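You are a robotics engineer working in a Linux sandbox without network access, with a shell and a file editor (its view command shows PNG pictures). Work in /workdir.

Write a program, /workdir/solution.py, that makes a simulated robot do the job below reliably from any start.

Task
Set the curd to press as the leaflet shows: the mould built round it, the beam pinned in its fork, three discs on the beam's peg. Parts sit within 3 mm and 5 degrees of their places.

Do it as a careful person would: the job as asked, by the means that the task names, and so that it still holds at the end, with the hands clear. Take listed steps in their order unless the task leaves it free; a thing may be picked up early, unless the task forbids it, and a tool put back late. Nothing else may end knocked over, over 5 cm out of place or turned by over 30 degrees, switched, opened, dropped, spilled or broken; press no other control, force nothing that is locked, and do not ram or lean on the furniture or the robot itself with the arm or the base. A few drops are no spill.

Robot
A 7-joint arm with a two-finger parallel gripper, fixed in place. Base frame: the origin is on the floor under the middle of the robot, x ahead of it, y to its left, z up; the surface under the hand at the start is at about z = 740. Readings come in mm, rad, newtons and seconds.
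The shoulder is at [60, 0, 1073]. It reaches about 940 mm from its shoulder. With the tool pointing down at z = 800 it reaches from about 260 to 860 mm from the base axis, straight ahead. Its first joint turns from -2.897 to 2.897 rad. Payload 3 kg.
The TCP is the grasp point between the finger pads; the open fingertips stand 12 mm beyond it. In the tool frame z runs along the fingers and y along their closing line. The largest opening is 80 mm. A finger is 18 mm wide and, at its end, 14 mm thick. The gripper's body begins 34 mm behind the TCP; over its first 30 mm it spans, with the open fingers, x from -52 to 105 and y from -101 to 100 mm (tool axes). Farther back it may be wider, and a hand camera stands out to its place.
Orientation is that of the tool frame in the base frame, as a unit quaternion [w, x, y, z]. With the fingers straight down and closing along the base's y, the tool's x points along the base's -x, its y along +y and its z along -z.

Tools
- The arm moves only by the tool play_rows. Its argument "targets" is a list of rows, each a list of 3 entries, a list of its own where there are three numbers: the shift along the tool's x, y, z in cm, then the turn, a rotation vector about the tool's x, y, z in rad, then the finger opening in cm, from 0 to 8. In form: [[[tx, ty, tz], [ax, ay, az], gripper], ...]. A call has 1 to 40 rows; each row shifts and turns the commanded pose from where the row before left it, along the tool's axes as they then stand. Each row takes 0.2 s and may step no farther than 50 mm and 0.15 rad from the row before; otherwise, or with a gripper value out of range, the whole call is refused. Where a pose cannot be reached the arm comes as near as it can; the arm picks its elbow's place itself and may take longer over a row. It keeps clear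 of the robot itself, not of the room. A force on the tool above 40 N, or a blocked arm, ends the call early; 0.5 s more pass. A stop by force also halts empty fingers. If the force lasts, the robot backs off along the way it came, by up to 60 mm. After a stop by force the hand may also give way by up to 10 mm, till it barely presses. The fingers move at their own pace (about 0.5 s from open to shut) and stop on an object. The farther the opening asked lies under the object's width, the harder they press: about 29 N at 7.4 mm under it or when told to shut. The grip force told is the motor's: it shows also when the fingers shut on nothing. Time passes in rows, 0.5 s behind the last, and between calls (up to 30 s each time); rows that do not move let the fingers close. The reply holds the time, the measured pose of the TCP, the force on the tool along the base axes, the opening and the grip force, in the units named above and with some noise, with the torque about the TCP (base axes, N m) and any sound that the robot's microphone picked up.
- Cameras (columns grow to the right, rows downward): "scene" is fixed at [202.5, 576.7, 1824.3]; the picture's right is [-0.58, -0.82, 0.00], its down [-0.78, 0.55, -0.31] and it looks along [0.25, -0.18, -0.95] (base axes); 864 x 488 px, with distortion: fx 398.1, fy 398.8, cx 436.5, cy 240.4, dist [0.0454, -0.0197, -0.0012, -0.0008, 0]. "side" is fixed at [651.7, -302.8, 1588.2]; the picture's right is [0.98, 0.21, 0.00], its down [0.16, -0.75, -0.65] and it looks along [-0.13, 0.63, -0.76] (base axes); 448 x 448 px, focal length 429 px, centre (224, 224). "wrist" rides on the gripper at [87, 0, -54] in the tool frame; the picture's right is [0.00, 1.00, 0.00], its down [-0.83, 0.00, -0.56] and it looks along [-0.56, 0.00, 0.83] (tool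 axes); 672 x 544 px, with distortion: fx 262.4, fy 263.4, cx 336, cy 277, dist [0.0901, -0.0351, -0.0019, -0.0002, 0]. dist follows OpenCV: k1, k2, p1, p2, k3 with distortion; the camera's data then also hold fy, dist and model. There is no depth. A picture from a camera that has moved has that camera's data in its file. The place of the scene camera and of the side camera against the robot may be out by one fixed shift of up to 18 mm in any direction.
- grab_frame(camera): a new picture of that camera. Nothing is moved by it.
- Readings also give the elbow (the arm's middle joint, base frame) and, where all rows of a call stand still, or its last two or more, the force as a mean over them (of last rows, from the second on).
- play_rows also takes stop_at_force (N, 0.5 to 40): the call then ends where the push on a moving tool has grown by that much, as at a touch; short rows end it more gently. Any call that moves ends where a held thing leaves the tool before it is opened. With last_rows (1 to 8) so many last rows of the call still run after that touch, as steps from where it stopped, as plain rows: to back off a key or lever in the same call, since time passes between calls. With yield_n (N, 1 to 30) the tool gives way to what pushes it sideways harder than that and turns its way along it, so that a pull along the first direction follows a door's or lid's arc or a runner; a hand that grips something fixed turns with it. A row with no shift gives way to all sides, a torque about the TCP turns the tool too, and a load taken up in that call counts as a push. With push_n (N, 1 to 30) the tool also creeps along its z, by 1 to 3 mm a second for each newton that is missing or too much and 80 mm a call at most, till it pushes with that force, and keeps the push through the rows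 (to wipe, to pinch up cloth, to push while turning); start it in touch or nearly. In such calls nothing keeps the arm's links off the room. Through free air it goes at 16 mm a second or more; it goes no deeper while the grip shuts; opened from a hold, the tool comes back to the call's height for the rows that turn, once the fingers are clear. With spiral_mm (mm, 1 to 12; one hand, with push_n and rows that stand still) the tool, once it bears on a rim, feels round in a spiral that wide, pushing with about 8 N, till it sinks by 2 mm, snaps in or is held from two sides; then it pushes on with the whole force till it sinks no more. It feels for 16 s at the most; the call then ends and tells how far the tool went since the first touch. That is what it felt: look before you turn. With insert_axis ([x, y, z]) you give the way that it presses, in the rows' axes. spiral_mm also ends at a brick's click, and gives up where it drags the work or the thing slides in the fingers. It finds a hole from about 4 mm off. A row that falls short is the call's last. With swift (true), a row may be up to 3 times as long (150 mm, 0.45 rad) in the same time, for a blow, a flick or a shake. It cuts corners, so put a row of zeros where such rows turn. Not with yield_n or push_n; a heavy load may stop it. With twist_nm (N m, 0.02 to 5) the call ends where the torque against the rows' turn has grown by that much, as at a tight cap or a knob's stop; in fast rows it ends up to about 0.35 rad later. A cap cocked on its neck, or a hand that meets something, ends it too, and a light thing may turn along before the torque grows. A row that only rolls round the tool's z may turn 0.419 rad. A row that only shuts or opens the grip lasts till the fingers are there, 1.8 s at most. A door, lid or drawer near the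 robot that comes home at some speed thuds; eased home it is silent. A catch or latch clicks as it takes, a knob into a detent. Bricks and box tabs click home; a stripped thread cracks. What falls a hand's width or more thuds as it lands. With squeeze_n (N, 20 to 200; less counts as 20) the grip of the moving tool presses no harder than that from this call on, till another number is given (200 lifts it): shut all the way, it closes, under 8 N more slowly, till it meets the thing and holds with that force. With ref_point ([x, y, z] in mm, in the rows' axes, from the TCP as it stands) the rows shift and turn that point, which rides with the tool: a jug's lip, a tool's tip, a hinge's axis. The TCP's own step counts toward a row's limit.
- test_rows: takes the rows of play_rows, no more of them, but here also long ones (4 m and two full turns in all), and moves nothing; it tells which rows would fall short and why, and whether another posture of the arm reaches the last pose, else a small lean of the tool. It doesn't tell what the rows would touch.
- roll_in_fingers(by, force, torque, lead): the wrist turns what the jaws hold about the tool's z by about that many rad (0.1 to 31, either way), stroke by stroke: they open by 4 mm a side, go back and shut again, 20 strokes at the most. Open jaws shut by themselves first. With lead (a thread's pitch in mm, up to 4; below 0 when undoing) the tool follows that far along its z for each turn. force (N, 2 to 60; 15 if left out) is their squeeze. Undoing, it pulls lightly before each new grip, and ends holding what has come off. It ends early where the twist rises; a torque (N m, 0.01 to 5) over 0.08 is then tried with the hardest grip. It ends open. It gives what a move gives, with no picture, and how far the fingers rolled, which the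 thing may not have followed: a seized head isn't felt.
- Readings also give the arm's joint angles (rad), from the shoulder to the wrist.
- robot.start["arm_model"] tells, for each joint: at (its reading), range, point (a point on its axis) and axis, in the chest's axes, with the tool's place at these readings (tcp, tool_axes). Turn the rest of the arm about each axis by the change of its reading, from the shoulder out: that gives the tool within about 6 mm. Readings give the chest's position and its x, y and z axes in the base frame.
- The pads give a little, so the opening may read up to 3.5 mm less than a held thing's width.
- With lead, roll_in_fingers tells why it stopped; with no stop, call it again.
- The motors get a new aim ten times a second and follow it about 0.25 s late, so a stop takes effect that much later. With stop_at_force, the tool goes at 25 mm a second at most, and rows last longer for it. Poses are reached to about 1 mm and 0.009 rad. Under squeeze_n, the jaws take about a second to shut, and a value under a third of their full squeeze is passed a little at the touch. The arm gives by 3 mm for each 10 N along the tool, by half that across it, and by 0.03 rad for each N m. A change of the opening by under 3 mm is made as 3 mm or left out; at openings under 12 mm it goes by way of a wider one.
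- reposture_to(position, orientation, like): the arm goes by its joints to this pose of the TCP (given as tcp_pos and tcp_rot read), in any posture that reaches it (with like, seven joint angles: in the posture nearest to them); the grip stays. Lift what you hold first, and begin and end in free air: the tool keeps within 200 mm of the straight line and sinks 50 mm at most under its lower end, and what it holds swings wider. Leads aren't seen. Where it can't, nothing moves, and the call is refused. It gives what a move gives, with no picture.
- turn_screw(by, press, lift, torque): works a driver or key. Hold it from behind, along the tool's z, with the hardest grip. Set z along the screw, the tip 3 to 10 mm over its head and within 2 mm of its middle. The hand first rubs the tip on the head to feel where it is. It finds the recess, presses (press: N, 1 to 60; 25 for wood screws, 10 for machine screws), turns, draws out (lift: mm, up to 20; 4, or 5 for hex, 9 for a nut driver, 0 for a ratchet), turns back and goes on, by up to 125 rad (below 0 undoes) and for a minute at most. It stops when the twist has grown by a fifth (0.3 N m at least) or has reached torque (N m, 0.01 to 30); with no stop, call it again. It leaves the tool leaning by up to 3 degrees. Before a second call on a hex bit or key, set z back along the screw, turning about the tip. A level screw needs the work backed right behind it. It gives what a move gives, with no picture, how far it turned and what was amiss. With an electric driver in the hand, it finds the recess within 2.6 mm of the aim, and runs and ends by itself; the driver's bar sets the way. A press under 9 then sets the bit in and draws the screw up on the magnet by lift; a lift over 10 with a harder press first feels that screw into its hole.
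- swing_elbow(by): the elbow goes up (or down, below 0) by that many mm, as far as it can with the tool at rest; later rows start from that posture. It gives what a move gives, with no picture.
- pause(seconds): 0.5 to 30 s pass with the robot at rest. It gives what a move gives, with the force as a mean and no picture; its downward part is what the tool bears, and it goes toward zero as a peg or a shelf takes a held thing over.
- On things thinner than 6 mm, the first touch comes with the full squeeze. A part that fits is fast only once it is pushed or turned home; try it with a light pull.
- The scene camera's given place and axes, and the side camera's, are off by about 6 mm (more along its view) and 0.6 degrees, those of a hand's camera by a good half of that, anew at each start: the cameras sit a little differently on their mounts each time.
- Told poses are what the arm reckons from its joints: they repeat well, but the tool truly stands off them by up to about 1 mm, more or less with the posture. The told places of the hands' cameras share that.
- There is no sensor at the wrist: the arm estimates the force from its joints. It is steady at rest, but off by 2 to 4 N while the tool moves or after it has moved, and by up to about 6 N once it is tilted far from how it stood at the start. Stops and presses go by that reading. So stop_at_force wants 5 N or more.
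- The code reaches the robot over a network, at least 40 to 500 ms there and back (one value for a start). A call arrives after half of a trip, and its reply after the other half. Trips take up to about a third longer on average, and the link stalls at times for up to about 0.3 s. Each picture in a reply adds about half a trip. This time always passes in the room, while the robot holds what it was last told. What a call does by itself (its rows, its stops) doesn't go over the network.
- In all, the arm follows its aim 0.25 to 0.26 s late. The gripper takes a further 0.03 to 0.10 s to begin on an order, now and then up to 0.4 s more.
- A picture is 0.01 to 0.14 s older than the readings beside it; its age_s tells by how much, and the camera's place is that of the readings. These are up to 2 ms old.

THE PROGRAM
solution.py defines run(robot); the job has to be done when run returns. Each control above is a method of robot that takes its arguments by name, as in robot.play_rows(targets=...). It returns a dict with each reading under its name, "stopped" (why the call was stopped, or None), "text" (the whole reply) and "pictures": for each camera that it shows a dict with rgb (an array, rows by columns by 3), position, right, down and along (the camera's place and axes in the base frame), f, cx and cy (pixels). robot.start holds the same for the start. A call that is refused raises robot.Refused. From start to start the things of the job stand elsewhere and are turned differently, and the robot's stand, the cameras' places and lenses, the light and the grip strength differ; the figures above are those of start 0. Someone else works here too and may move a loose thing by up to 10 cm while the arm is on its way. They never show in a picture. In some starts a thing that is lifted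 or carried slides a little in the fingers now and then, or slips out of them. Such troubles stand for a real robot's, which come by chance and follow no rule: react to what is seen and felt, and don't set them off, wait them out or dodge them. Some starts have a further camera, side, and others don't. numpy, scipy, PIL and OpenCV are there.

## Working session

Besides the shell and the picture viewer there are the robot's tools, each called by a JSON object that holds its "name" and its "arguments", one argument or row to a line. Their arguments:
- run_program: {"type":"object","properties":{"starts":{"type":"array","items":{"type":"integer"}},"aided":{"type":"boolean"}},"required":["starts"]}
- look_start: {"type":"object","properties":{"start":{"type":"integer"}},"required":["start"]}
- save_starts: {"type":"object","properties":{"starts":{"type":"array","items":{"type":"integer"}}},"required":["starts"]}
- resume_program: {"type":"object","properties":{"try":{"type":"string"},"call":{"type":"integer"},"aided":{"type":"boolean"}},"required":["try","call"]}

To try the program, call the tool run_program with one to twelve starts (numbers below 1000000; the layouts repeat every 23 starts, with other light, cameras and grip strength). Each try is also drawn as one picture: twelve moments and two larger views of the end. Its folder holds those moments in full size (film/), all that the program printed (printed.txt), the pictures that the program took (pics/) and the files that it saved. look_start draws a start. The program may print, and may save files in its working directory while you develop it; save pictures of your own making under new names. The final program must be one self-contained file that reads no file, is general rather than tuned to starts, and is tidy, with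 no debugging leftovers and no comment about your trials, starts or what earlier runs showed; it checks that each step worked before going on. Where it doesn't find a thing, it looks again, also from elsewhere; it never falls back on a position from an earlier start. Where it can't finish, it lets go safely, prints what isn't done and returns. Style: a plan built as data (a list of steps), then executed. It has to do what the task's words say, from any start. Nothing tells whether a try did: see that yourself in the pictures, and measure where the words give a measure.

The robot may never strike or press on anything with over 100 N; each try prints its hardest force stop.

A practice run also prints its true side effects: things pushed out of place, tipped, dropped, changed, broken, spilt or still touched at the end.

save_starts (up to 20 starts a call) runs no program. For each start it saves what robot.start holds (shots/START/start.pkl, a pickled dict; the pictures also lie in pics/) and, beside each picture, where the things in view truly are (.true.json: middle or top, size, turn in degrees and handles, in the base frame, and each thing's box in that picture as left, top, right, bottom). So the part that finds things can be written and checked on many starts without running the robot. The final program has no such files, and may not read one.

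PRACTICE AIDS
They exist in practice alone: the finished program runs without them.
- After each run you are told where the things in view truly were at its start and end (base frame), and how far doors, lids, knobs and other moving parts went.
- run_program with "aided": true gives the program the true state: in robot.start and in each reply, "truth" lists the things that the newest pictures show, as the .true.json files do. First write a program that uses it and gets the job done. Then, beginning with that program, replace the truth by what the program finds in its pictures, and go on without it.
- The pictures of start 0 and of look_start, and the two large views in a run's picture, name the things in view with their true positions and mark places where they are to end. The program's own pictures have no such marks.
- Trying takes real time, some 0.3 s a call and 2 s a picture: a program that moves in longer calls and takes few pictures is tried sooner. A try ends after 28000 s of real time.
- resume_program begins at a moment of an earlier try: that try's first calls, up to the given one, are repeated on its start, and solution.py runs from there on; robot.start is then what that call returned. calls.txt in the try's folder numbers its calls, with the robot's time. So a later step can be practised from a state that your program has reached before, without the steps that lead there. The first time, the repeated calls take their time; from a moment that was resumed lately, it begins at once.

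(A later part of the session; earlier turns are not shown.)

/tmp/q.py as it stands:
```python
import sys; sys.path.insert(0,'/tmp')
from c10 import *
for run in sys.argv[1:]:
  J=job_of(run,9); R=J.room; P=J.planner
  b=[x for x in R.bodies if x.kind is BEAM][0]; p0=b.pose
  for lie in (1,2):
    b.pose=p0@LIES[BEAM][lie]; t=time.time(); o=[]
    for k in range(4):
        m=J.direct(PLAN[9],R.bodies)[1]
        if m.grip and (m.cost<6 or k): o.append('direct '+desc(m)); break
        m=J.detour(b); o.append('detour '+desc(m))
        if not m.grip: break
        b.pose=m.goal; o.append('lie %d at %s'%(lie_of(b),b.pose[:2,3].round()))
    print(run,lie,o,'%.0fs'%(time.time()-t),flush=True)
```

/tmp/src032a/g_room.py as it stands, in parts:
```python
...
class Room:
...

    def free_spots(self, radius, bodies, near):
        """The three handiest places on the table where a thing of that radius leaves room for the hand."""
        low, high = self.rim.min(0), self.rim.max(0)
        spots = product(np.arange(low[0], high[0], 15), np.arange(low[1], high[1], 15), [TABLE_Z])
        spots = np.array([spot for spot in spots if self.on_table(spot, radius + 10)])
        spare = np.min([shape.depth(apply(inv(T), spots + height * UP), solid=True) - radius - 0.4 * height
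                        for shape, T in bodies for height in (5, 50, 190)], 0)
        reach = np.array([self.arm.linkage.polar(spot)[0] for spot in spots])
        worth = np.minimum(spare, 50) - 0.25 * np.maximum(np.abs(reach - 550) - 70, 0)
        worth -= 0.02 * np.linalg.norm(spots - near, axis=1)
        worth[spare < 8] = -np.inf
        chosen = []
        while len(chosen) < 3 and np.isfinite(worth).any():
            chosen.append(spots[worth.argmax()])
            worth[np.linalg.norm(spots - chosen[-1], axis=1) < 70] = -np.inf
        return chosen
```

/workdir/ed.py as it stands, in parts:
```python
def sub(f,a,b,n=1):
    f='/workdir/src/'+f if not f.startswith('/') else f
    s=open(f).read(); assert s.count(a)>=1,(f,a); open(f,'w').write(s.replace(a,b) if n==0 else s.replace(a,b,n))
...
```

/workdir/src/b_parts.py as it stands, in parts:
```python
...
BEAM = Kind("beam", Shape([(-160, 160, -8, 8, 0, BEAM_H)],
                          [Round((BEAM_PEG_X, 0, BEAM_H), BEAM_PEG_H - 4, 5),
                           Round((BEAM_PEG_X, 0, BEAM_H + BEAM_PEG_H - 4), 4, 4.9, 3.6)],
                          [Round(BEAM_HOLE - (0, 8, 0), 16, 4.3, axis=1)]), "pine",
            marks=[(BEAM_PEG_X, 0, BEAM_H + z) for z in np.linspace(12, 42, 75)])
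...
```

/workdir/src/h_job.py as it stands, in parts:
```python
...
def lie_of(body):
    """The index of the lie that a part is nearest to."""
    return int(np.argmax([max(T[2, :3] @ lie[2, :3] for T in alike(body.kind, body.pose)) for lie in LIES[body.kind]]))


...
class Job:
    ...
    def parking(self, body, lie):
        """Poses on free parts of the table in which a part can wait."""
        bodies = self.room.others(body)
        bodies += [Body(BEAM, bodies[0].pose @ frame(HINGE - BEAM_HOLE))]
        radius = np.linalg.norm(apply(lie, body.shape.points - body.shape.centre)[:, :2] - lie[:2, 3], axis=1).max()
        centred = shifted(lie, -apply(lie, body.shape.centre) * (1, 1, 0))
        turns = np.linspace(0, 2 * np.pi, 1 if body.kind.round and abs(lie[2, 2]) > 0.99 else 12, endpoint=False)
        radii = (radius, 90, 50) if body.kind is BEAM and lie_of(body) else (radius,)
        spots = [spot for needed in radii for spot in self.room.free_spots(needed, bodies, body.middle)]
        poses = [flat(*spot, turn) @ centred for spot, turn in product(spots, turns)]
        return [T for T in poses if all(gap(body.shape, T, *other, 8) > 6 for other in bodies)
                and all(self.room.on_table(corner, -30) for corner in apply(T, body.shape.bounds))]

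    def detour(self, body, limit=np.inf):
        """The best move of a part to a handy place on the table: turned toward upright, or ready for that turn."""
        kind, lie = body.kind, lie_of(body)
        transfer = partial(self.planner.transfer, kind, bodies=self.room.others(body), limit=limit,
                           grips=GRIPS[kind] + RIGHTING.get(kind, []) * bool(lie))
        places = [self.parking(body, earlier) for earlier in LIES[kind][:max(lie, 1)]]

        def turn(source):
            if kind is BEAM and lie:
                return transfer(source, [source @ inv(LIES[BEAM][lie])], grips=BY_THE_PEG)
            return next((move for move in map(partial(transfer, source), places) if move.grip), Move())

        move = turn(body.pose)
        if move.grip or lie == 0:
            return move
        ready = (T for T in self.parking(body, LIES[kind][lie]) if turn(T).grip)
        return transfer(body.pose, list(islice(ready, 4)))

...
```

```bash
cd /workdir; cat > /tmp/e.py <<'E'
from ed import *
sub('h_job.py','''        radii = (radius, 90, 50) if body.kind is BEAM and lie_of(body) else (radius,)
        spots = [spot for needed in radii for spot in self.room.free_spots(needed, bodies, body.middle)]
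''','''        needed, count = (20, 40) if body.kind is BEAM and lie_of(body) else (radius, 3)
        spots = self.room.free_spots(needed, count, bodies, body.middle)
''')
sub('h_job.py','list(islice(ready, 4))','list(islice(ready, 6))')
sub('g_room.py','''    def free_spots(self, radius, bodies, near):
        """The three handiest places''','''    def free_spots(self, radius, count, bodies, near):
        """The handiest places''')
sub('g_room.py','while len(chosen) < 3 and','while len(chosen) < count and')
E
PYTHONPATH=. python3 /tmp/e.py; (timeout 560 ./py /tmp/q.py 030_start92 030_start95 030_start102 030_start99 > /tmp/q1.txt 2>&1 & timeout 560 ./py /tmp/q.py 030_start97 030_start108 030_start112 030_start93 > /tmp/q2.txt 2>&1; wait); cat /tmp/q1.txt /tmp/q2.txt | cut -c1-200
```

```text
030_start92 1 ['detour 4.0(l-16 r0 [90  9 11])', 'lie 1 at [850.  58.]', 'detour 6.3(l49 r0 [140   9  46])', 'lie 0 at [850.  58.]', 'direct 1.4(l-16 r0 [-10   0  18])'] 10s
030_start92 2 ['detour inf'] 7s
030_start95 1 ['detour 2.1(l8 r0 [ 0  8 11])', 'lie 1 at [ 643. -254.]', 'detour 5.9(l49 r0 [140   9  46])', 'lie 0 at [ 643. -254.]', 'direct 0.0(l0 r0 [-85   0  16])'] 11s
030_start95 2 ['detour 2.1(l0 r0 [ 0 -7 11])', 'lie 2 at [ 737. -241.]', 'detour 4.9(l-28 r0 [140  -9  46])', 'lie 0 at [ 737. -241.]', 'direct 0.5(l-16 r0 [-85   0  18])'] 13s
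030_start102 1 ['detour inf'] 5s
030_start102 2 ['detour 3.7(l-8 r0 [-90  -8  11])', 'lie 2 at [689. 258.]', 'detour 5.0(l-28 r0 [140  -9  46])', 'lie 0 at [689. 258.]', 'direct 0.1(l-8 r0 [-85   0  17])'] 6s
030_start99 1 ['detour 3.3(l-8 r0 [60  8 11])', 'lie 1 at [857. 145.]', 'detour 6.0(l49 r0 [140   9  46])', 'lie 0 at [857. 145.]', 'direct 2.0(l-16 r0 [-10   0  18])'] 8s
030_start99 2 ['detour inf'] 7s
030_start97 1 ['detour 4.9(l0 r0 [60  7 11])', 'lie 1 at [837.  56.]', 'detour 6.1(l49 r0 [140   9  46])', 'lie 0 at [837.  56.]', 'direct 1.2(l-16 r0 [-10   0  18])'] 8s
030_start97 2 ['detour inf'] 7s
030_start108 1 ['detour inf'] 8s
030_start108 2 ['detour 5.2(l-16 r0 [-90  -9  11])', 'lie 2 at [796.  64.]', 'detour 5.1(l-21 r0 [140  -8  46])', 'lie 0 at [796.  64.]', 'direct 0.7(l-16 r0 [-55   0  18])'] 8s
030_start112 1 ['detour 2.1(l0 r0 [ 0  7 11])', 'lie 1 at [613.  55.]', 'detour 6.5(l49 r0 [140   9  46])', 'lie 0 at [613.  55.]', 'direct 0.1(l0 r0 [-85   0  16])'] 10s
030_start112 2 ['detour 2.6(l0 r0 [-30  -7  11])', 'lie 2 at [540. 281.]', 'detour 5.1(l-21 r0 [140  -8  46])', 'lie 0 at [540. 281.]', 'direct 0.5(l-8 r0 [-55   0  17])'] 9s
030_start93 1 ['detour 3.4(l25 r0 [-30  10  11])', 'lie 1 at [ 51. 552.]', 'detour 4.0(l-21 r0 [140   8  46])', 'lie 0 at [ 51. 552.]', 'direct 0.1(l0 r0 [-85   0  16])'] 4s
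030_start93 2 ['detour 3.4(l0 r0 [ 0 -7 11])', 'lie 2 at [114. 535.]', 'detour 6.3(l49 r0 [140  -9  46])', 'lie 0 at [114. 535.]', 'direct 0.1(l0 r0 [-85   0  16])'] 6s
```

```bash
cd /workdir && ls && wc -l src/*.py && cat build.sh mk.sh
```

```text
base.py
build.sh
cam.py
collect.py
cstat.py
dbg.py
dev.py
ed.py
hset.py
leaf.py
lg.sh
log.txt
meas.pkl
meas.py
meas2.pkl
meas2.py
mk.sh
mont.py
pics
prank.py
py
runs
shots
solution.py
src
start0
t_find.py
t_map.py
t_plan.py
t_seq.py
t_state.py
t_stops.py
tr.py
traces.py
v
   239 src/a_geo.py
   125 src/b_parts.py
   274 src/c_view.py
   291 src/d_find.py
   210 src/e_arm.py
   282 src/f_plan.py
   234 src/g_room.py
   555 src/h_job.py
  2210 total
#!/bin/sh
cd /workdir; cat src/[a-h]_*.py $@ > solution.py; python3 -c "import ast;ast.parse(open('solution.py').read())" && wc -l solution.py
#!/bin/sh
# usage: mk.sh [run step [laststep]]  -> dev build
cd /workdir
if [ -n "$1" ] && [ "$1" != "-" ]; then echo "CFG['resume']=('/workdir/runs/$1/state$2.pkl',$2)" > /tmp/cfg.py; python3 -c "import pickle;print('call',pickle.load(open('/workdir/runs/$1/state$2.pkl','rb'))['n'])"; else : > /tmp/cfg.py; fi
[ -n "$3" ] && echo "CFG['steps']=$3" >> /tmp/cfg.py
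./build.sh dbg.py traces.py /tmp/cfg.py
```

```bash
cd /workdir && cat src/a_geo.py src/b_parts.py src/c_view.py
```

```text
from contextlib import suppress
from functools import partial, reduce
from itertools import islice, product

import cv2
import numpy as np
from numpy.lib.stride_tricks import sliding_window_view
from scipy.spatial import cKDTree
from scipy.spatial.transform import Rotation

# ---------------------------------------------------------------- poses (4 x 4 matrices, mm and rad)

X, Y, UP = np.eye(3)


def unit(v):
    v = np.asarray(v, float)
    return v / np.maximum(np.linalg.norm(v, axis=-1, keepdims=True), 1e-12)


def wrap(angle, period=2 * np.pi):
    return (angle + period / 2) % period - period / 2


def frame(pos=(0, 0, 0), rot=(0, 0, 0)):
    """Pose from a position and a rotation vector or matrix."""
    T = np.eye(4)
    rot = np.asarray(rot, float)
    T[:3, :3] = rot if rot.ndim == 2 else cv2.Rodrigues(rot)[0]
    T[:3, 3] = pos
    return T


def flat(x, y, z, yaw=0.0):
    return frame((x, y, z), (0, 0, yaw))


def inv(T):
    return frame(-T[:3, :3].T @ T[:3, 3], T[:3, :3].T)


def apply(T, points):
    return np.asarray(points, float) @ T[:3, :3].T + T[:3, 3]


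def rotvec(R):
    return Rotation.from_matrix(R[:3, :3]).as_rotvec()


def yaw_of(T):
    return np.arctan2(T[1, 0] - T[0, 1], T[0, 0] + T[1, 1])


def shifted(T, by):
    return frame(T[:3, 3] + by, T[:3, :3])


def raised(T, dz):
    return shifted(T, (0, 0, dz))


def nudged(T, step):
    """T moved by step[:3] and turned about its own origin by step[3:], both in the outer axes."""
    return frame(T[:3, 3] + step[:3], frame(rot=step[3:])[:3, :3] @ T[:3, :3])


def offset(T, ref):
    """The step by which ref has to be nudged to become T."""
    return np.r_[T[:3, 3] - ref[:3, 3], rotvec(T[:3, :3] @ ref[:3, :3].T)]


# ---------------------------------------------------------------- shapes


class Round:
    """A cylinder or cone from `foot` along a coordinate axis."""

    def __init__(self, foot, length, radius, top_radius=None, axis=2):
        self.foot, self.length = np.array(foot, float), length
        self.radii = (radius, radius if top_radius is None else top_radius)
        self.axis, self.u, self.v = np.roll(np.eye(3), -axis, 0)

    def depth(self, P):
        """Signed distance, below zero inside."""
        d = P - self.foot
        h = d @ self.axis
        radius = np.interp(h, (0, self.length), self.radii)
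        return outside(np.stack([np.hypot(d @ self.u, d @ self.v) - radius,
                                 np.abs(h - self.length / 2) - self.length / 2], -1))

    def rims(self):
        """Points, tangents and two cross directions of both end circles."""
        for h, radius in zip((0, self.length), self.radii):
            a = np.linspace(0, 2 * np.pi, int(np.clip(round(radius / 2) * 6, 24, 72)), endpoint=False)
            out = np.outer(np.cos(a), self.u) + np.outer(np.sin(a), self.v)
            yield self.foot + h * self.axis + radius * out, np.cross(self.axis, out), out, self.axis + 0 * out

    def outline(self, eye):
        """Points and tangents of the two side lines seen from `eye`."""
        d = eye - self.foot
        radius, slope = self.radii[0], (self.radii[1] - self.radii[0]) / self.length
        ratio = (radius + slope * (d @ self.axis)) / max(np.hypot(d @ self.u, d @ self.v), 1e-6)
        h = np.linspace(0.1, 0.9, int(self.length / 2.5) + 2) * self.length
        for side in (-1, 1) if abs(ratio) < 1 else ():
            a = np.arctan2(d @ self.v, d @ self.u) + side * np.arccos(ratio)
            out = np.cos(a) * self.u + np.sin(a) * self.v
            line = self.axis + slope * out
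            yield self.foot + radius * out + np.outer(h, line), unit(line) + 0 * h[:, None]

    def entry(self, eye, rays, shrink):
        """Where each ray enters and leaves, in ray lengths."""
        e = eye - self.foot
        eu, ev, eh = e @ self.u, e @ self.v, e @ self.axis
        du, dv, dh = rays @ self.u, rays @ self.v, rays @ self.axis + 1e-9
        a, b = du * du + dv * dv + 1e-9, eu * du + ev * dv
        disc = b * b - a * (eu * eu + ev * ev - (min(self.radii) - shrink) ** 2)
        root = np.sqrt(np.maximum(disc, 0))
        h0, h1 = (shrink - eh) / dh, (self.length - shrink - eh) / dh
        return (np.maximum((-b - root) / a, np.minimum(h0, h1)),
                np.where(disc > 0, np.minimum((root - b) / a, np.maximum(h0, h1)), -np.inf))


def outside(q):
    return np.linalg.norm(np.maximum(q, 0), axis=-1) + np.minimum(q.max(-1), 0)


class Shape:
    """Boxes (x0, x1, y0, y1, z0, z1) and rounds, less round holes."""

    def __init__(self, boxes=(), rounds=(), holes=(), spacing=3.0):
        spans = np.sort(np.array(boxes, float).reshape(-1, 3, 2), 2)
        self.lo, self.hi = spans[:, :, 0], spans[:, :, 1]
        self.rounds, self.holes, self.spacing = list(rounds), list(holes), spacing
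        lines = list(self.lines())
        P, tangent, u, v = (np.vstack(part) for part in zip(*lines))
        line = np.concatenate([np.full(len(found[0]), i) for i, found in enumerate(lines)])
        filled = sum(self.depth(P + 0.2 * (a * u + b * v)) < 0 for a in (-1, 1) for b in (-1, 1))
        sharp = filled % 2 == 1
        self.points, self.tangents, self.line = P[sharp], tangent[sharp], line[sharp]
        self.convex = filled[sharp] == 1
        self.bounds = np.array([P.min(0), P.max(0)])
        self.centre = self.bounds.mean(0)
        self.radius = np.linalg.norm(P - self.centre, axis=1).max()

    def lines(self):
        for lo, hi in zip(self.lo, self.hi):
            for k in range(3):
                along, u, v = np.roll(np.eye(3), -k, 0)
                n = max(2, int(round((hi[k] - lo[k]) / self.spacing)))
                steps = (np.arange(n)[:, None] + 0.5) / n * along
                for corner in (0 * u, u, v, u + v):
                    yield lo + (steps + corner) * (hi - lo), along + 0 * steps, u + 0 * steps, v + 0 * steps
        for piece in self.rounds + self.holes:
            yield from piece.rims()

    def depth(self, P, solid=False):
        """Signed distance of points from the surface, below zero inside; `solid` fills the holes."""
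        d = np.full(len(P), np.inf)
        if len(self.lo):
            d = outside(np.abs(P[:, None] - (self.lo + self.hi) / 2) - (self.hi - self.lo) / 2).min(1)
        for piece in self.rounds:
            d = np.minimum(d, piece.depth(P))
        for hole in () if solid else self.holes:
            d = np.maximum(d, -hole.depth(P))
        return d

    def edges(self, eye):
        """Points, tangents, line numbers and convexity of all creases and of the outlines seen from `eye`."""
        parts = [(self.points, self.tangents, self.line, self.convex)]
        for piece in self.rounds:
            for P, tangent in piece.outline(eye):
                parts.append((P, tangent, np.full(len(P), 1000 + len(parts)), np.ones(len(P), bool)))
        return [np.concatenate(part) for part in zip(*parts)]

    def hit(self, eye, rays, shrink=0.0):
        """How many ray lengths from `eye` each ray meets the shape; inf where it misses."""
        first = np.full(len(rays), np.inf)
        aim = self.centre - eye
        near = np.flatnonzero((unit(rays) @ aim) ** 2 > aim @ aim - self.radius ** 2)
        rays, spans = rays[near], []
        for lo, hi in zip(self.lo + shrink, self.hi - shrink):
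            a, b = (lo - eye)[:, None] / (rays.T + 1e-9), (hi - eye)[:, None] / (rays.T + 1e-9)
            spans.append((np.minimum(a, b).max(0), np.maximum(a, b).min(0)))
        spans += [piece.entry(eye, rays, shrink) for piece in self.rounds]
        for enter, leave in spans:
            first[near] = np.minimum(first[near], np.where((enter < leave) & (enter > 0), enter, np.inf))
        return first


class Cushion(Shape):
    """A box with rounded edges, which shows nothing but its outline."""

    def __init__(self, box, rounding):
        super().__init__([box])
        inward = np.tile((rounding, -rounding), 3)
        self.rounding, self.core, self.body = rounding, Shape([box + inward]), Shape([box + 0.3 * inward])

    def edges(self, eye):
        core = self.core
        out = unit(np.cross(core.tangents, core.points - eye))
        P = core.points + self.rounding * out * np.sign((out * (core.points - core.centre)).sum(1))[:, None]
        on_outline = core.depth(P) > 0.999 * self.rounding
        return P[on_outline], core.tangents[on_outline], core.line[on_outline], core.convex[on_outline]

    def hit(self, eye, rays, shrink=0.0):
        return self.body.hit(eye, rays, shrink)


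class Group:
    """Several shapes that keep their places to each other, in the frame `pose`."""

    def __init__(self, bodies, pose):
        self.parts = [(shape, inv(pose) @ T) for shape, T in bodies]

    def edges(self, eye):
        found = []
        for i, (shape, T) in enumerate(self.parts):
            P, tangents, line, convex = shape.edges(apply(inv(T), eye))
            found.append((apply(T, P), tangents @ T[:3, :3].T, line + 2000 * i, convex))
        return [np.concatenate(part) for part in zip(*found)]

    def hit(self, eye, rays, shrink=0.0):
        return np.min([shape.hit(apply(inv(T), eye), rays @ T[:3, :3], shrink) for shape, T in self.parts], 0)


def gap(shape, pose, other, other_pose, far):
    """The least distance between two shapes, below zero if they overlap; at most `far`."""
    apart = pose[:3, :3] @ shape.centre + pose[:3, 3] - other_pose[:3, :3] @ other.centre - other_pose[:3, 3]
    if apart @ apart > (shape.radius + other.radius + far) ** 2:
        return far
    T = inv(other_pose) @ pose
    for a, b, into in ((shape, other, T), (other, shape, inv(T))):
        P = apply(into, a.points)
        P = P[((P > b.bounds[0] - far) & (P < b.bounds[1] + far)).all(1)]
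        if len(P):
            far = min(far, b.depth(P, solid=True).min())
    return far


# ---------------------------------------------------------------- the kit
# The press's frame has its origin on the table under the middle of the plinth, x from the post toward
# the discs and y away from the beaker. A part's frame is turned as the part lies in the finished press.


def both(box, axis):
    """A box and its mirror image."""
    mirror = list(box)
    mirror[2 * axis], mirror[2 * axis + 1] = -box[2 * axis + 1], -box[2 * axis]
    return [box, tuple(mirror)]


class Kind:
    """A sort of thing. It looks the same after 1 / `symmetry` of a turn (None: any). The `patch` has its colour,
    and so have the `marks`: points in a small piece that tells one end from the other."""

    def __init__(self, name, shape, colour, symmetry=1, patch=None, marks=()):
        self.name, self.shape, self.colour, self.patch = name, shape, colour, patch or shape
        self.round, self.symmetry = symmetry is None, symmetry or 1
        low, high = self.patch.bounds
        P = np.random.default_rng(0).uniform(low, high, (4000, 3))
        self.core = np.vstack([P[self.patch.depth(P, solid=True) < -1][:150], *marks])


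TABLE_Z = 740.0
PLINTH_Z, RECESS_Y, RECESS_Z = 56.0, -93.6, 6.0
HINGE = np.array([-160.2, 0, 184.3])
FORK_HALF, FORK_TOP = 20.3, 203.0
GROOVE_X, GROOVE_Z, FLOOR_Z, SLOT_Y = 49.0, 5.5, 12.4, 32.0
CURD_H, LID_H, SPIGOT_H, PEG_H, DISC_H = 44.0, 30.0, 12.5, 42.3, 12.0
BEAM_H, BEAM_HOLE, BEAM_PEG_X, BEAM_PEG_H = 21.8, np.array([-145.0, 0, 11.5]), 140.0, 45.5
PIN_SHANK = 45.0
RACK_SLOTS, RACK_FLOOR = (-57, -19, 19, 57), 6.0
CRADLE, REST_HOLE = flat(30, -23.3, 22), np.array([-25.0, 0, 18.0])

PRESS = Kind("press", Shape(
    [(-189.8, 100, -125, 70, 0, 13.8), (-81.8, 81.8, -61.8, 61.8, 13.8, PLINTH_Z),
     *both((76, 81.8, -61.8, 61.8, PLINTH_Z, 62.4), 0), (-76, 76, 56, 61.8, PLINTH_Z, 62.4),
     *both((20.5, 76, -61.8, -56, PLINTH_Z, 62.4), 0), (-178, -142.3, -FORK_HALF, FORK_HALF, 13.8, 172.5),
     *both((-178, -142.3, 8.7, FORK_HALF, 172.5, FORK_TOP), 1)],
    [Round((x, y, 13.8), 0.6, 3.8) for x in (-178, 90) for y in (-113, 58)],
    [Round((0, RECESS_Y, RECESS_Z), 13.8 - RECESS_Z, 23.7),
     Round(HINGE - (0, FORK_HALF, 0), 2 * FORK_HALF, 4.2, axis=1)], spacing=4.0), "wood")
BEAKER = Kind("beaker", Shape([], [Round((0, 0, 0), 44, 21.8, 26)], [Round((0, 0, 3), 41, 19.8, 23.5)]), "blue", None)
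DRAIN = Kind("drain board", Shape(
    [(-75, 75, -55, 55, 0, GROOVE_Z), (-44.6, 44.6, -45.4, 45.4, GROOVE_Z, FLOOR_Z),
     *both((53.4, 69, -45.4, 45.4, GROOVE_Z, FLOOR_Z), 0), *both((-69, 69, 45.4, 49, GROOVE_Z, FLOOR_Z), 1),
     *both((69, 75, -55, 55, GROOVE_Z, 24.2), 0),
     (-69, 69, 49, 55, GROOVE_Z, 24.2), *both((9, 69, -55, -49, GROOVE_Z, 24.2), 0),
     (-9, 9, -55, -49, GROOVE_Z, FLOOR_Z), (-9, 9, -77.8, -55, 4, 10.4),
     *both((9, 13, -77.8, -55, 4, 18.3), 0)]), "pine")
SHORT = Kind("short board", Shape(
    [(-45, 45, -4, 4, 0, 35.8), (-27.45, 27.45, -4, 4, 35.8, 66.2), *both((36.55, 45, -4, 4, 35.8, 66.2), 0)],
    spacing=2.0), "brown", 2)
LONG = Kind("long board", Shape(
    [(-63, 63, -4, 4, 30, 59.3), (-44.5, 44.5, -4, 4, 0, 30), *both((53.5, 63, -4, 4, 0, 30), 0)],
    spacing=2.0), "pine", 2)
CURD = Kind("curd", Cushion((-41.9, 41.9, -25, 25, 0.2, 43.3), 5.6), "cloth", 2)
LID = Kind("pressing board", Shape([(-44, 44, -27, 27, 0, 12)], [Round((0, 0, 12), LID_H - 12, 14)],
                                   [Round((0, 0, 16), LID_H - 16, 7.2)]), "pine", 2)
PEG = Kind("pressing peg", Shape([], [Round((0, 0, 0), SPIGOT_H, 5.8),
                                      Round((0, 0, SPIGOT_H), PEG_H - SPIGOT_H, 10.8)]), "brown", None)
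BEAM = Kind("beam", Shape([(-160, 160, -8, 8, 0, BEAM_H)],
                          [Round((BEAM_PEG_X, 0, BEAM_H), BEAM_PEG_H - 4, 5),
                           Round((BEAM_PEG_X, 0, BEAM_H + BEAM_PEG_H - 4), 4, 4.9, 3.6)],
                          [Round(BEAM_HOLE - (0, 8, 0), 16, 4.3, axis=1)]), "pine",
            marks=[(BEAM_PEG_X, 0, BEAM_H + z) for z in np.linspace(12, 42, 75)])
KNOB = [Round((0, -19.2, 0), 2.2, 7.8, 9.5, axis=1), Round((0, -17, 0), 15.9, 9.5, axis=1)]
PIN = Kind("hinge pin", Shape([], [*KNOB, Round((0, -1.1, 0), PIN_SHANK - 1.9, 3.7, axis=1),
                                   Round((0, PIN_SHANK - 3, 0), 3, 3.6, 2.0, axis=1)]), "red", patch=Shape([], KNOB))
DISC = Kind("disc", Shape([], [Round((0, 0, 0), DISC_H, 25.9)], [Round((0, 0, 0), DISC_H, 6)]), "iron", None)
RACK = Kind("board rack", Shape(
    [(-72, 72, -71.4, 71.4, 0, RACK_FLOOR), *both((64.3, 72, -71.4, 71.4, RACK_FLOOR, 19.3), 0),
     (-64.3, 64.3, -14.1, 14.1, RACK_FLOOR, 19.3), *both((-64.3, 64.3, 23.9, 52.1, RACK_FLOOR, 19.3), 1),
     *both((-64.3, 64.3, 61.9, 71.4, RACK_FLOOR, 19.3), 1)], spacing=4.0), "wood", 2)
REST = Kind("pin rest", Shape(
    [(-50, 50, -22, 22, 0, 17.8), (21.2, 25.1, -22, 22, 17.8, 23.7), (34.9, 38.8, -22, 22, 17.8, 23.7),
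     (25.3, 34.7, -43.7, -22, 0, 12.7)], [], [Round(REST_HOLE - (0, 0, 13), 12.8, 8)]), "brown")
LEAFLET = Kind("leaflet", Shape([(-211, 211, 0, 3, 0, 300)], spacing=10.0), "paper")
LEAFLET_LEAN = frame((0, 0, 3), (-0.52, 0, 0))
CONTENTS = {RACK: [(kind, flat(0, y, RACK_FLOOR)) for kind, y in zip((SHORT, SHORT, LONG, LONG), RACK_SLOTS)],
< truncated lines 321-354 >
...hape, pose, pose
        self.built, self.holder, self.parked = built, holder, False

    def __iter__(self):
        return iter((self.shape, self.pose))

    @property
    def middle(self):
        return apply(self.pose, self.shape.centre)


# ---------------------------------------------------------------- pictures and model fits

CAMERA = frame((87, 0, -54), Rotation.from_matrix(
    [[0, -0.8267, -0.5627], [1, 0, 0], [0, -0.5627, 0.8267]]).as_matrix())
FINGER = Shape([(-9.5, 9.5, 0, 14.5, -8, 12), (-10.5, 10.5, 1, 20, -20, -8), (-11.5, 11.5, 1, 27, -35, -20)],
               spacing=4.0)
FINGER_MASK = Shape([(-10.7, 10.7, -1.5, 15.5, -10, 12.8), (-12, 12, 0, 22, -24, -6), (-13.5, 13.5, 0, 31, -40, -19)])
PALM = Shape([(-19, 19, -102, 102, -48, -34), (-24, 24, -102, 102, -70, -48), (-29, 29, -102, 102, -104, -70),
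              (-40, 40, -90, 90, -150, -104), (-52, -19, -16.5, 16.5, -84, -45), (73, 110, -13, 13, -86, -48),
              (29, 73, -7, 7, -104, -68)], spacing=7.0)
PALM_MASK = Shape([(-19, 19.5, -103, 103, -100, -33)])
HALF_TURN = flat(0, 0, 0, np.pi)
EDGE_FLOOR = 0.02

# Each colour as ranges of warmth (log red over blue), greenness and log brightness, relative to the table's.
ANY = (-9, 9)
COLOURS = {
    "table": ((-0.2, 0.16), (-0.06, 0.06), ANY),
    "blue": ((-9, -0.22), ANY, ANY),
    "wood": ((0.48, 9), (-0.15, 0.115), ANY),
    "pine": ((0.56, 9), (0.022, 0.115), ANY),
    "brown": ((0.42, 9), (-0.15, 0.02), (-9, 0.1)),
    "cloth": ((0.3, 0.62), (0.022, 0.1), (-0.75, 9)),
    "iron": ((0.15, 0.42), (-0.045, 0.03), (-9, -0.22)),
    "red": ((0.5, 9), (-9, -0.19), ANY),
    "paper": ((0.2, 0.55), (-0.04, 0.04), (-0.3, 9)),
}
COLOUR_BLUR = (0.08, 0.02, 0.15)


def hand_bodies(tool, width, palm=PALM, finger=FINGER):
    return [(palm, tool)] + [(finger, tool @ side @ flat(0, width / 2, 0)) for side in (np.eye(4), HALF_TURN)]


def table_colour(views):
    """Log colour of the table: the bluest large area of the pictures."""
    logs = np.log(np.vstack([view.rgb[::6, ::6].reshape(-1, 3) for view in views]) + 8)
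    blueness = logs[:, 2] - logs[:, 0]
    return np.median(logs[np.abs(blueness - np.percentile(blueness, 90)) < 0.08], axis=0)


def told_pose(picture):
    axes = np.array([picture[k] for k in ("right", "down", "along")], float).T
    return frame(picture["position"], Rotation.from_matrix(axes).as_matrix())


class View:
    """One picture with its camera. `mount` is the camera's true pose in the frame it is told to have,
    and `bias` is how far its told place is from where the arm's readings put it."""

    def __init__(self, picture, width=None, mount=None, table=None, bias=(0, 0, 0)):
        self.rgb = cv2.GaussianBlur(np.asarray(picture["rgb"], np.float32), (0, 0), 0.6)
        self.told = shifted(told_pose(picture), np.negative(bias))
        self.focal = np.array([picture["f"], picture.get("fy", picture["f"])], float)
        self.middle = np.array([picture["cx"], picture["cy"]], float) - 0.5
        self.dist = np.array(picture.get("dist", np.zeros(5)), float)
        self.size = np.array(self.rgb.shape[1::-1])
        self.width, self.tool = width, self.told @ inv(CAMERA)
        self.hand = [] if width is None else hand_bodies(self.tool, width, PALM_MASK, FINGER_MASK)
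        self.table, self.maps = table, {}
        self.set_mount(np.eye(4) if mount is None else mount)

    def set_mount(self, mount):
        self.pose = self.told @ mount
        self.eye = self.pose[:3, 3]

    def correct(self, skew):
        """Move the camera and the hand from where they were told to be to where they are."""
        self.pose, self.tool = skew @ self.pose, skew @ self.tool
        self.eye, self.hand = self.pose[:3, 3], [(shape, skew @ T) for shape, T in self.hand]

    def project(self, P):
        """Pixels of points; points behind or far beside the camera land far outside the picture."""
        local = (P - self.eye) @ self.pose[:3, :3]
        xy = local[..., :2] / np.maximum(local[..., 2:], 1e-3)
        x, y = xy[..., 0], xy[..., 1]
        r2 = np.minimum(x * x + y * y, 3.0)
        k1, k2, p1, p2, k3 = self.dist
        gain = 1 + r2 * (k1 + r2 * (k2 + r2 * k3))
        x, y = np.clip(x, -9, 9), np.clip(y, -9, 9)
        bent = np.stack([x * gain + 2 * p1 * x * y + p2 * (r2 + 2 * x * x),
                         y * gain + 2 * p2 * x * y + p1 * (r2 + 2 * y * y)], -1)
        return bent * self.focal + self.middle

    def rays(self, pixels):
        norm = (np.asarray(pixels, float).reshape(-1, 1, 2) - self.middle) / self.focal
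        xy = cv2.undistortPoints(norm, np.eye(3), self.dist).reshape(-1, 2)
        return np.c_[xy, np.ones(len(xy))] @ self.pose[:3, :3].T

    def inside(self, pixels, margin=4):
        return ((pixels > margin) & (pixels < self.size - 1 - margin)).all(-1)

    def sample(self, pixels, image=None):
        """Interpolated values at an array of pixels."""
        image = self.rgb if image is None else image
        count = pixels[..., 0].size
        grid = np.zeros((-(-max(count, 1) // 1024) * 1024, 2), np.float32)
        grid[:count] = pixels.reshape(-1, 2)
        values = cv2.remap(image, grid.reshape(-1, 1024, 2), None, cv2.INTER_LINEAR, borderMode=cv2.BORDER_REPLICATE)
        return values.reshape(len(grid), -1)[:count].reshape(pixels.shape[:-1] + image.shape[2:])

    def colour(self, name):
        """How well each pixel has the named colour, from 0 to 1."""
        if name not in self.maps:
            red, green, blue = cv2.split(np.log(cv2.GaussianBlur(self.rgb, (0, 0), 0.8) + 8) - np.float32(self.table))
            fit = np.ones_like(red)
            features = (red - blue, green - (red + blue) / 2, (red + green + blue) / 3)
            for value, (low, high), blur in zip(features, COLOURS[name], COLOUR_BLUR):
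                fit *= np.clip(np.minimum(value - low, high - value) / blur + 0.5, 0, 1)
            self.maps[name] = np.uint8(255 * fit + 0.5)
        return self.maps[name] / np.float32(255)

    def cover(self, bodies):
        """For each pixel, the height at which it shows one of the bodies or the hand; 0 where it shows none."""
        grid = np.mgrid[1:self.size[0]:3, 1:self.size[1]:3].T
        rays, length = self.rays(grid), np.full(grid[..., 0].size, np.inf)
        for shape, T in list(bodies) + self.hand:
            length = np.minimum(length, shape.hit(apply(inv(T), self.eye), rays @ T[:3, :3], -1.5))
        heights = np.where(np.isfinite(length), self.eye[2] + np.minimum(length, 1e4) * rays[:, 2], 0)
        heights = np.float32(heights).reshape(grid.shape[:2])
        return cv2.resize(heights, tuple(self.size), interpolation=cv2.INTER_NEAREST)

    def sees(self, P, bodies):
        """Which points lie in the picture with none of the bodies, nor the hand, before them."""
        free = self.inside(self.project(P))
        for shape, T in list(bodies) + self.hand:
            ahead = np.flatnonzero(free)
            back = inv(T)
            free[ahead] = shape.hit(apply(back, self.eye), (P[ahead] - self.eye) @ T[:3, :3], 0.25) > 1
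        return free

    def normals(self, P, tangents):
        """Pixels of edge points and the unit normals of the edges there."""
        pixels = self.project(P)
        along = unit(self.project(P + 0.1 * tangents) - pixels)
        return pixels, np.stack([-along[..., 1], along[..., 0]], -1)

    def contrast(self, pixels, normals, line, reach):
        """Edge strength across each point at half-pixel steps, pooled with its neighbours on the line."""
        steps = np.arange(-2 * reach - 2, 2 * reach + 3) / 2
        across = pixels[:, None] + steps[:, None] * normals[:, None]
        along = (normals[:, ::-1] * (1, -1))[:, None]
        profile = sum(self.sample(across + k * along) for k in (-1.2, 0, 1.2)) / 3
        slope = profile[:, 2:] - profile[:, :-2]
        pooled, count = slope.copy(), np.ones(len(slope))
        joined = np.flatnonzero((line[1:] == line[:-1]) & (np.linalg.norm(np.diff(pixels, axis=0), axis=1) < 16))
        for a, b in ((joined, joined + 1), (joined + 1, joined)):
            pooled[a] += slope[b]
            count[a] += 1
        level = profile.mean((1, 2)) + 40
        return steps[1:-1], np.linalg.norm(pooled, axis=2) / (count * level)[:, None]

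    def find_edges(self, pixels, normals, line, reach):
        """Offset (px) to the most likely picture edge along each normal, and a weight for it."""
        steps, strength = self.contrast(pixels, normals, line, reach)
        left, mid, right = strength[:, :-2], strength[:, 1:-1], strength[:, 2:]
        trust = np.clip(mid / EDGE_FLOOR - 1, 0, None)
        trust = np.where((mid >= left) & (mid > right), trust / (trust + 2), 0)
        best = (trust * np.exp(-0.5 * (steps[1:-1] / (0.6 * reach)) ** 2)).argmax(1)
        a, b, c, trust = (values[np.arange(len(best)), best] for values in (left, mid, right, trust))
        return steps[1:-1][best] + np.clip(0.25 * (a - c) / np.minimum(a - 2 * b + c, -1e-9), -0.25, 0.25), trust

    def find_shift(self, pixels, normals, line, reach):
        """Offsets and weights for the one shift of all points that puts the most of them on picture edges."""
        steps, strength = self.contrast(pixels, normals, line, 1.5 * reach)
        offsets = (np.indices((2 * reach + 1,) * 2).reshape(2, -1).T - reach) @ normals.T
        trust = np.minimum(strength / (3 * EDGE_FLOOR), 1)[np.arange(len(line)), np.searchsorted(steps, offsets - 0.25)]
        return offsets[trust.sum(1).argmax()], trust[trust.sum(1).argmax()]


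class Still(View):
    """The newest of some views with only the edges that stand still in all: those of the hand and of what it holds."""

    def __init__(self, views):
        vars(self).update(vars(views[-1]), views=views)

    def contrast(self, *where):
        steps, strengths = zip(*(view.contrast(*where) for view in self.views))
        return steps[0], np.min(strengths, 0)


ON_TABLE = (20, 20, 0.3, 0.002, 0.002, 0.3)
EDGE_WEIGHT = 0.2  # Neighbouring edge points err together, so each counts for less.


def visible_edges(view, shape, pose, others):
    """The shape's edge points (in its own frame) that the view shows, with tangents, lines and weights."""
    P, tangents, line, convex = shape.edges(apply(inv(pose), view.eye))
    world = apply(pose, P)
    seen = view.sees(world, [(shape, pose), *others])
    across = 1 - (unit(world - view.eye) * (tangents @ pose[:3, :3].T)).sum(1) ** 2
    seen &= across > 0.06
    return P[seen], tangents[seen], line[seen], np.where(convex, 1.0, 0.25)[seen] * np.minimum(1.5 * across[seen], 1)


def edge_terms(view, pose, edges, reach):
    """Places of the edge points, their misfits (px), weights, and the misfits' change per mm of shift."""
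    P, tangents, line, weight = edges
    P = apply(pose, P)
    pixels, normals = view.normals(P, tangents @ pose[:3, :3].T)
    misfit, trust = (view.find_shift if reach > 10 else view.find_edges)(pixels, normals, line, reach)
    slope = ((view.project(P[:, None] + 0.05 * np.eye(3)) - pixels[:, None]) * normals[:, None]).sum(2) / 0.05
    return P, misfit, EDGE_WEIGHT * weight * trust / (1 + (misfit / (0.45 * reach)) ** 2) ** 2, slope


def refine(shape, start, views, others, spread=ON_TABLE, reaches=(6, 4, 3, 2, 2), axes=None, prior=None):
    """Fit a shape's edges to the pictures. `spread` is how far the pose may be from the prior, along `axes`."""
    turn = np.kron(np.eye(2), np.eye(3) if axes is None else axes[:3, :3])
    stiffness = turn @ np.diag(1 / np.square(spread)) @ turn.T
    pose, prior, edges = start, start if prior is None else prior, []
    for i, reach in enumerate(reaches):
        if i in (0, len(reaches) - 2):
            edges = [visible_edges(view, shape, pose, others) for view in views]
        H, g = stiffness.copy(), -stiffness @ offset(pose, prior)
        for view, seen in zip(views, edges):
            if len(seen[0]) > 3:
                P, misfit, weight, slope = edge_terms(view, pose, seen, reach)
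                J = np.c_[slope, np.cross(P - pose[:3, 3], slope)]
                H += J.T @ (J * weight[:, None])
                g += J.T @ (weight * misfit)
        pose = nudged(pose, np.linalg.solve(H, g))
    return pose


def support(shape, pose, views, others, slack=1.0, upright=1.0, longest=32):
    """The share of the shape's visible edges that the pictures confirm, and how many points were visible.
    An edge counts for `longest` points at most, and `upright` times as much where it runs up the picture."""
    found = total = count = 0.0
    for view in views:
        P, tangents, line, weight = visible_edges(view, shape, pose, others)
        if len(P) > 3:
            pixels, normals = view.normals(apply(pose, P), tangents @ pose[:3, :3].T)
            misfit, trust = view.find_edges(pixels, normals, line, int(slack) + 1)
            weight = weight * (upright + (1 - upright) * np.abs(normals[:, 1]))
            count += weight.sum()
            weight *= np.minimum(longest / np.bincount(line)[line], 1)
            found += (weight * np.minimum(2 * trust, 1) * (np.abs(misfit) < slack)).sum()
            total += weight.sum()
    return found / max(total, 1), count


def colour_share(kind, pose, views, others):
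    """The share of a thing's visible surface that has its colour, and how many points were visible."""
    shares = []
    for view in views:
        eye, rays = apply(inv(pose), view.eye), kind.core - apply(inv(pose), view.eye)
        surface = apply(pose, eye + rays * np.minimum(kind.patch.hit(eye, rays), 1)[:, None])
        surface = surface[view.sees(surface, [(kind.shape, pose), *others])]
        shares.extend(view.sample(view.project(surface), view.colour(kind.colour)))
    return (np.mean(shares) if shares else 0.0), len(shares)


def calibrate(shape, pose, views, others, mount):
    """Fit a fixed shape's pose together with the way the hand camera sits on its mount."""
    stiffness = np.diag(1 / np.square((20, 20, 0.15, 0.001, 0.001, 0.3, 3, 3, 3, 0.01, 0.01, 0.01)))
    prior = flat(*pose[:2, 3], TABLE_Z, yaw_of(pose))
    for reach in (20, 20, 14, 6, 5, 4, 3, 3, 2, 2, 2):
        H, g = stiffness.copy(), -stiffness @ np.r_[offset(pose, prior), offset(mount, np.eye(4))]
        for view in views:
            view.set_mount(mount)
            seen = visible_edges(view, shape, pose, others)
            if len(seen[0]) > 3:
                P, misfit, weight, slope = edge_terms(view, pose, seen, reach)
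                local = slope @ view.pose[:3, :3]
                J = np.c_[slope, np.cross(P - pose[:3, 3], slope), -local, -np.cross(apply(inv(view.pose), P), local)]
                H += J.T @ (J * weight[:, None])
                g += J.T @ (weight * misfit)
        step = np.linalg.solve(H, g)
        pose, mount = nudged(pose, step[:6]), mount @ frame(step[6:9], step[9:])
    for view in views:
        view.set_mount(mount)
    return pose, mount
```

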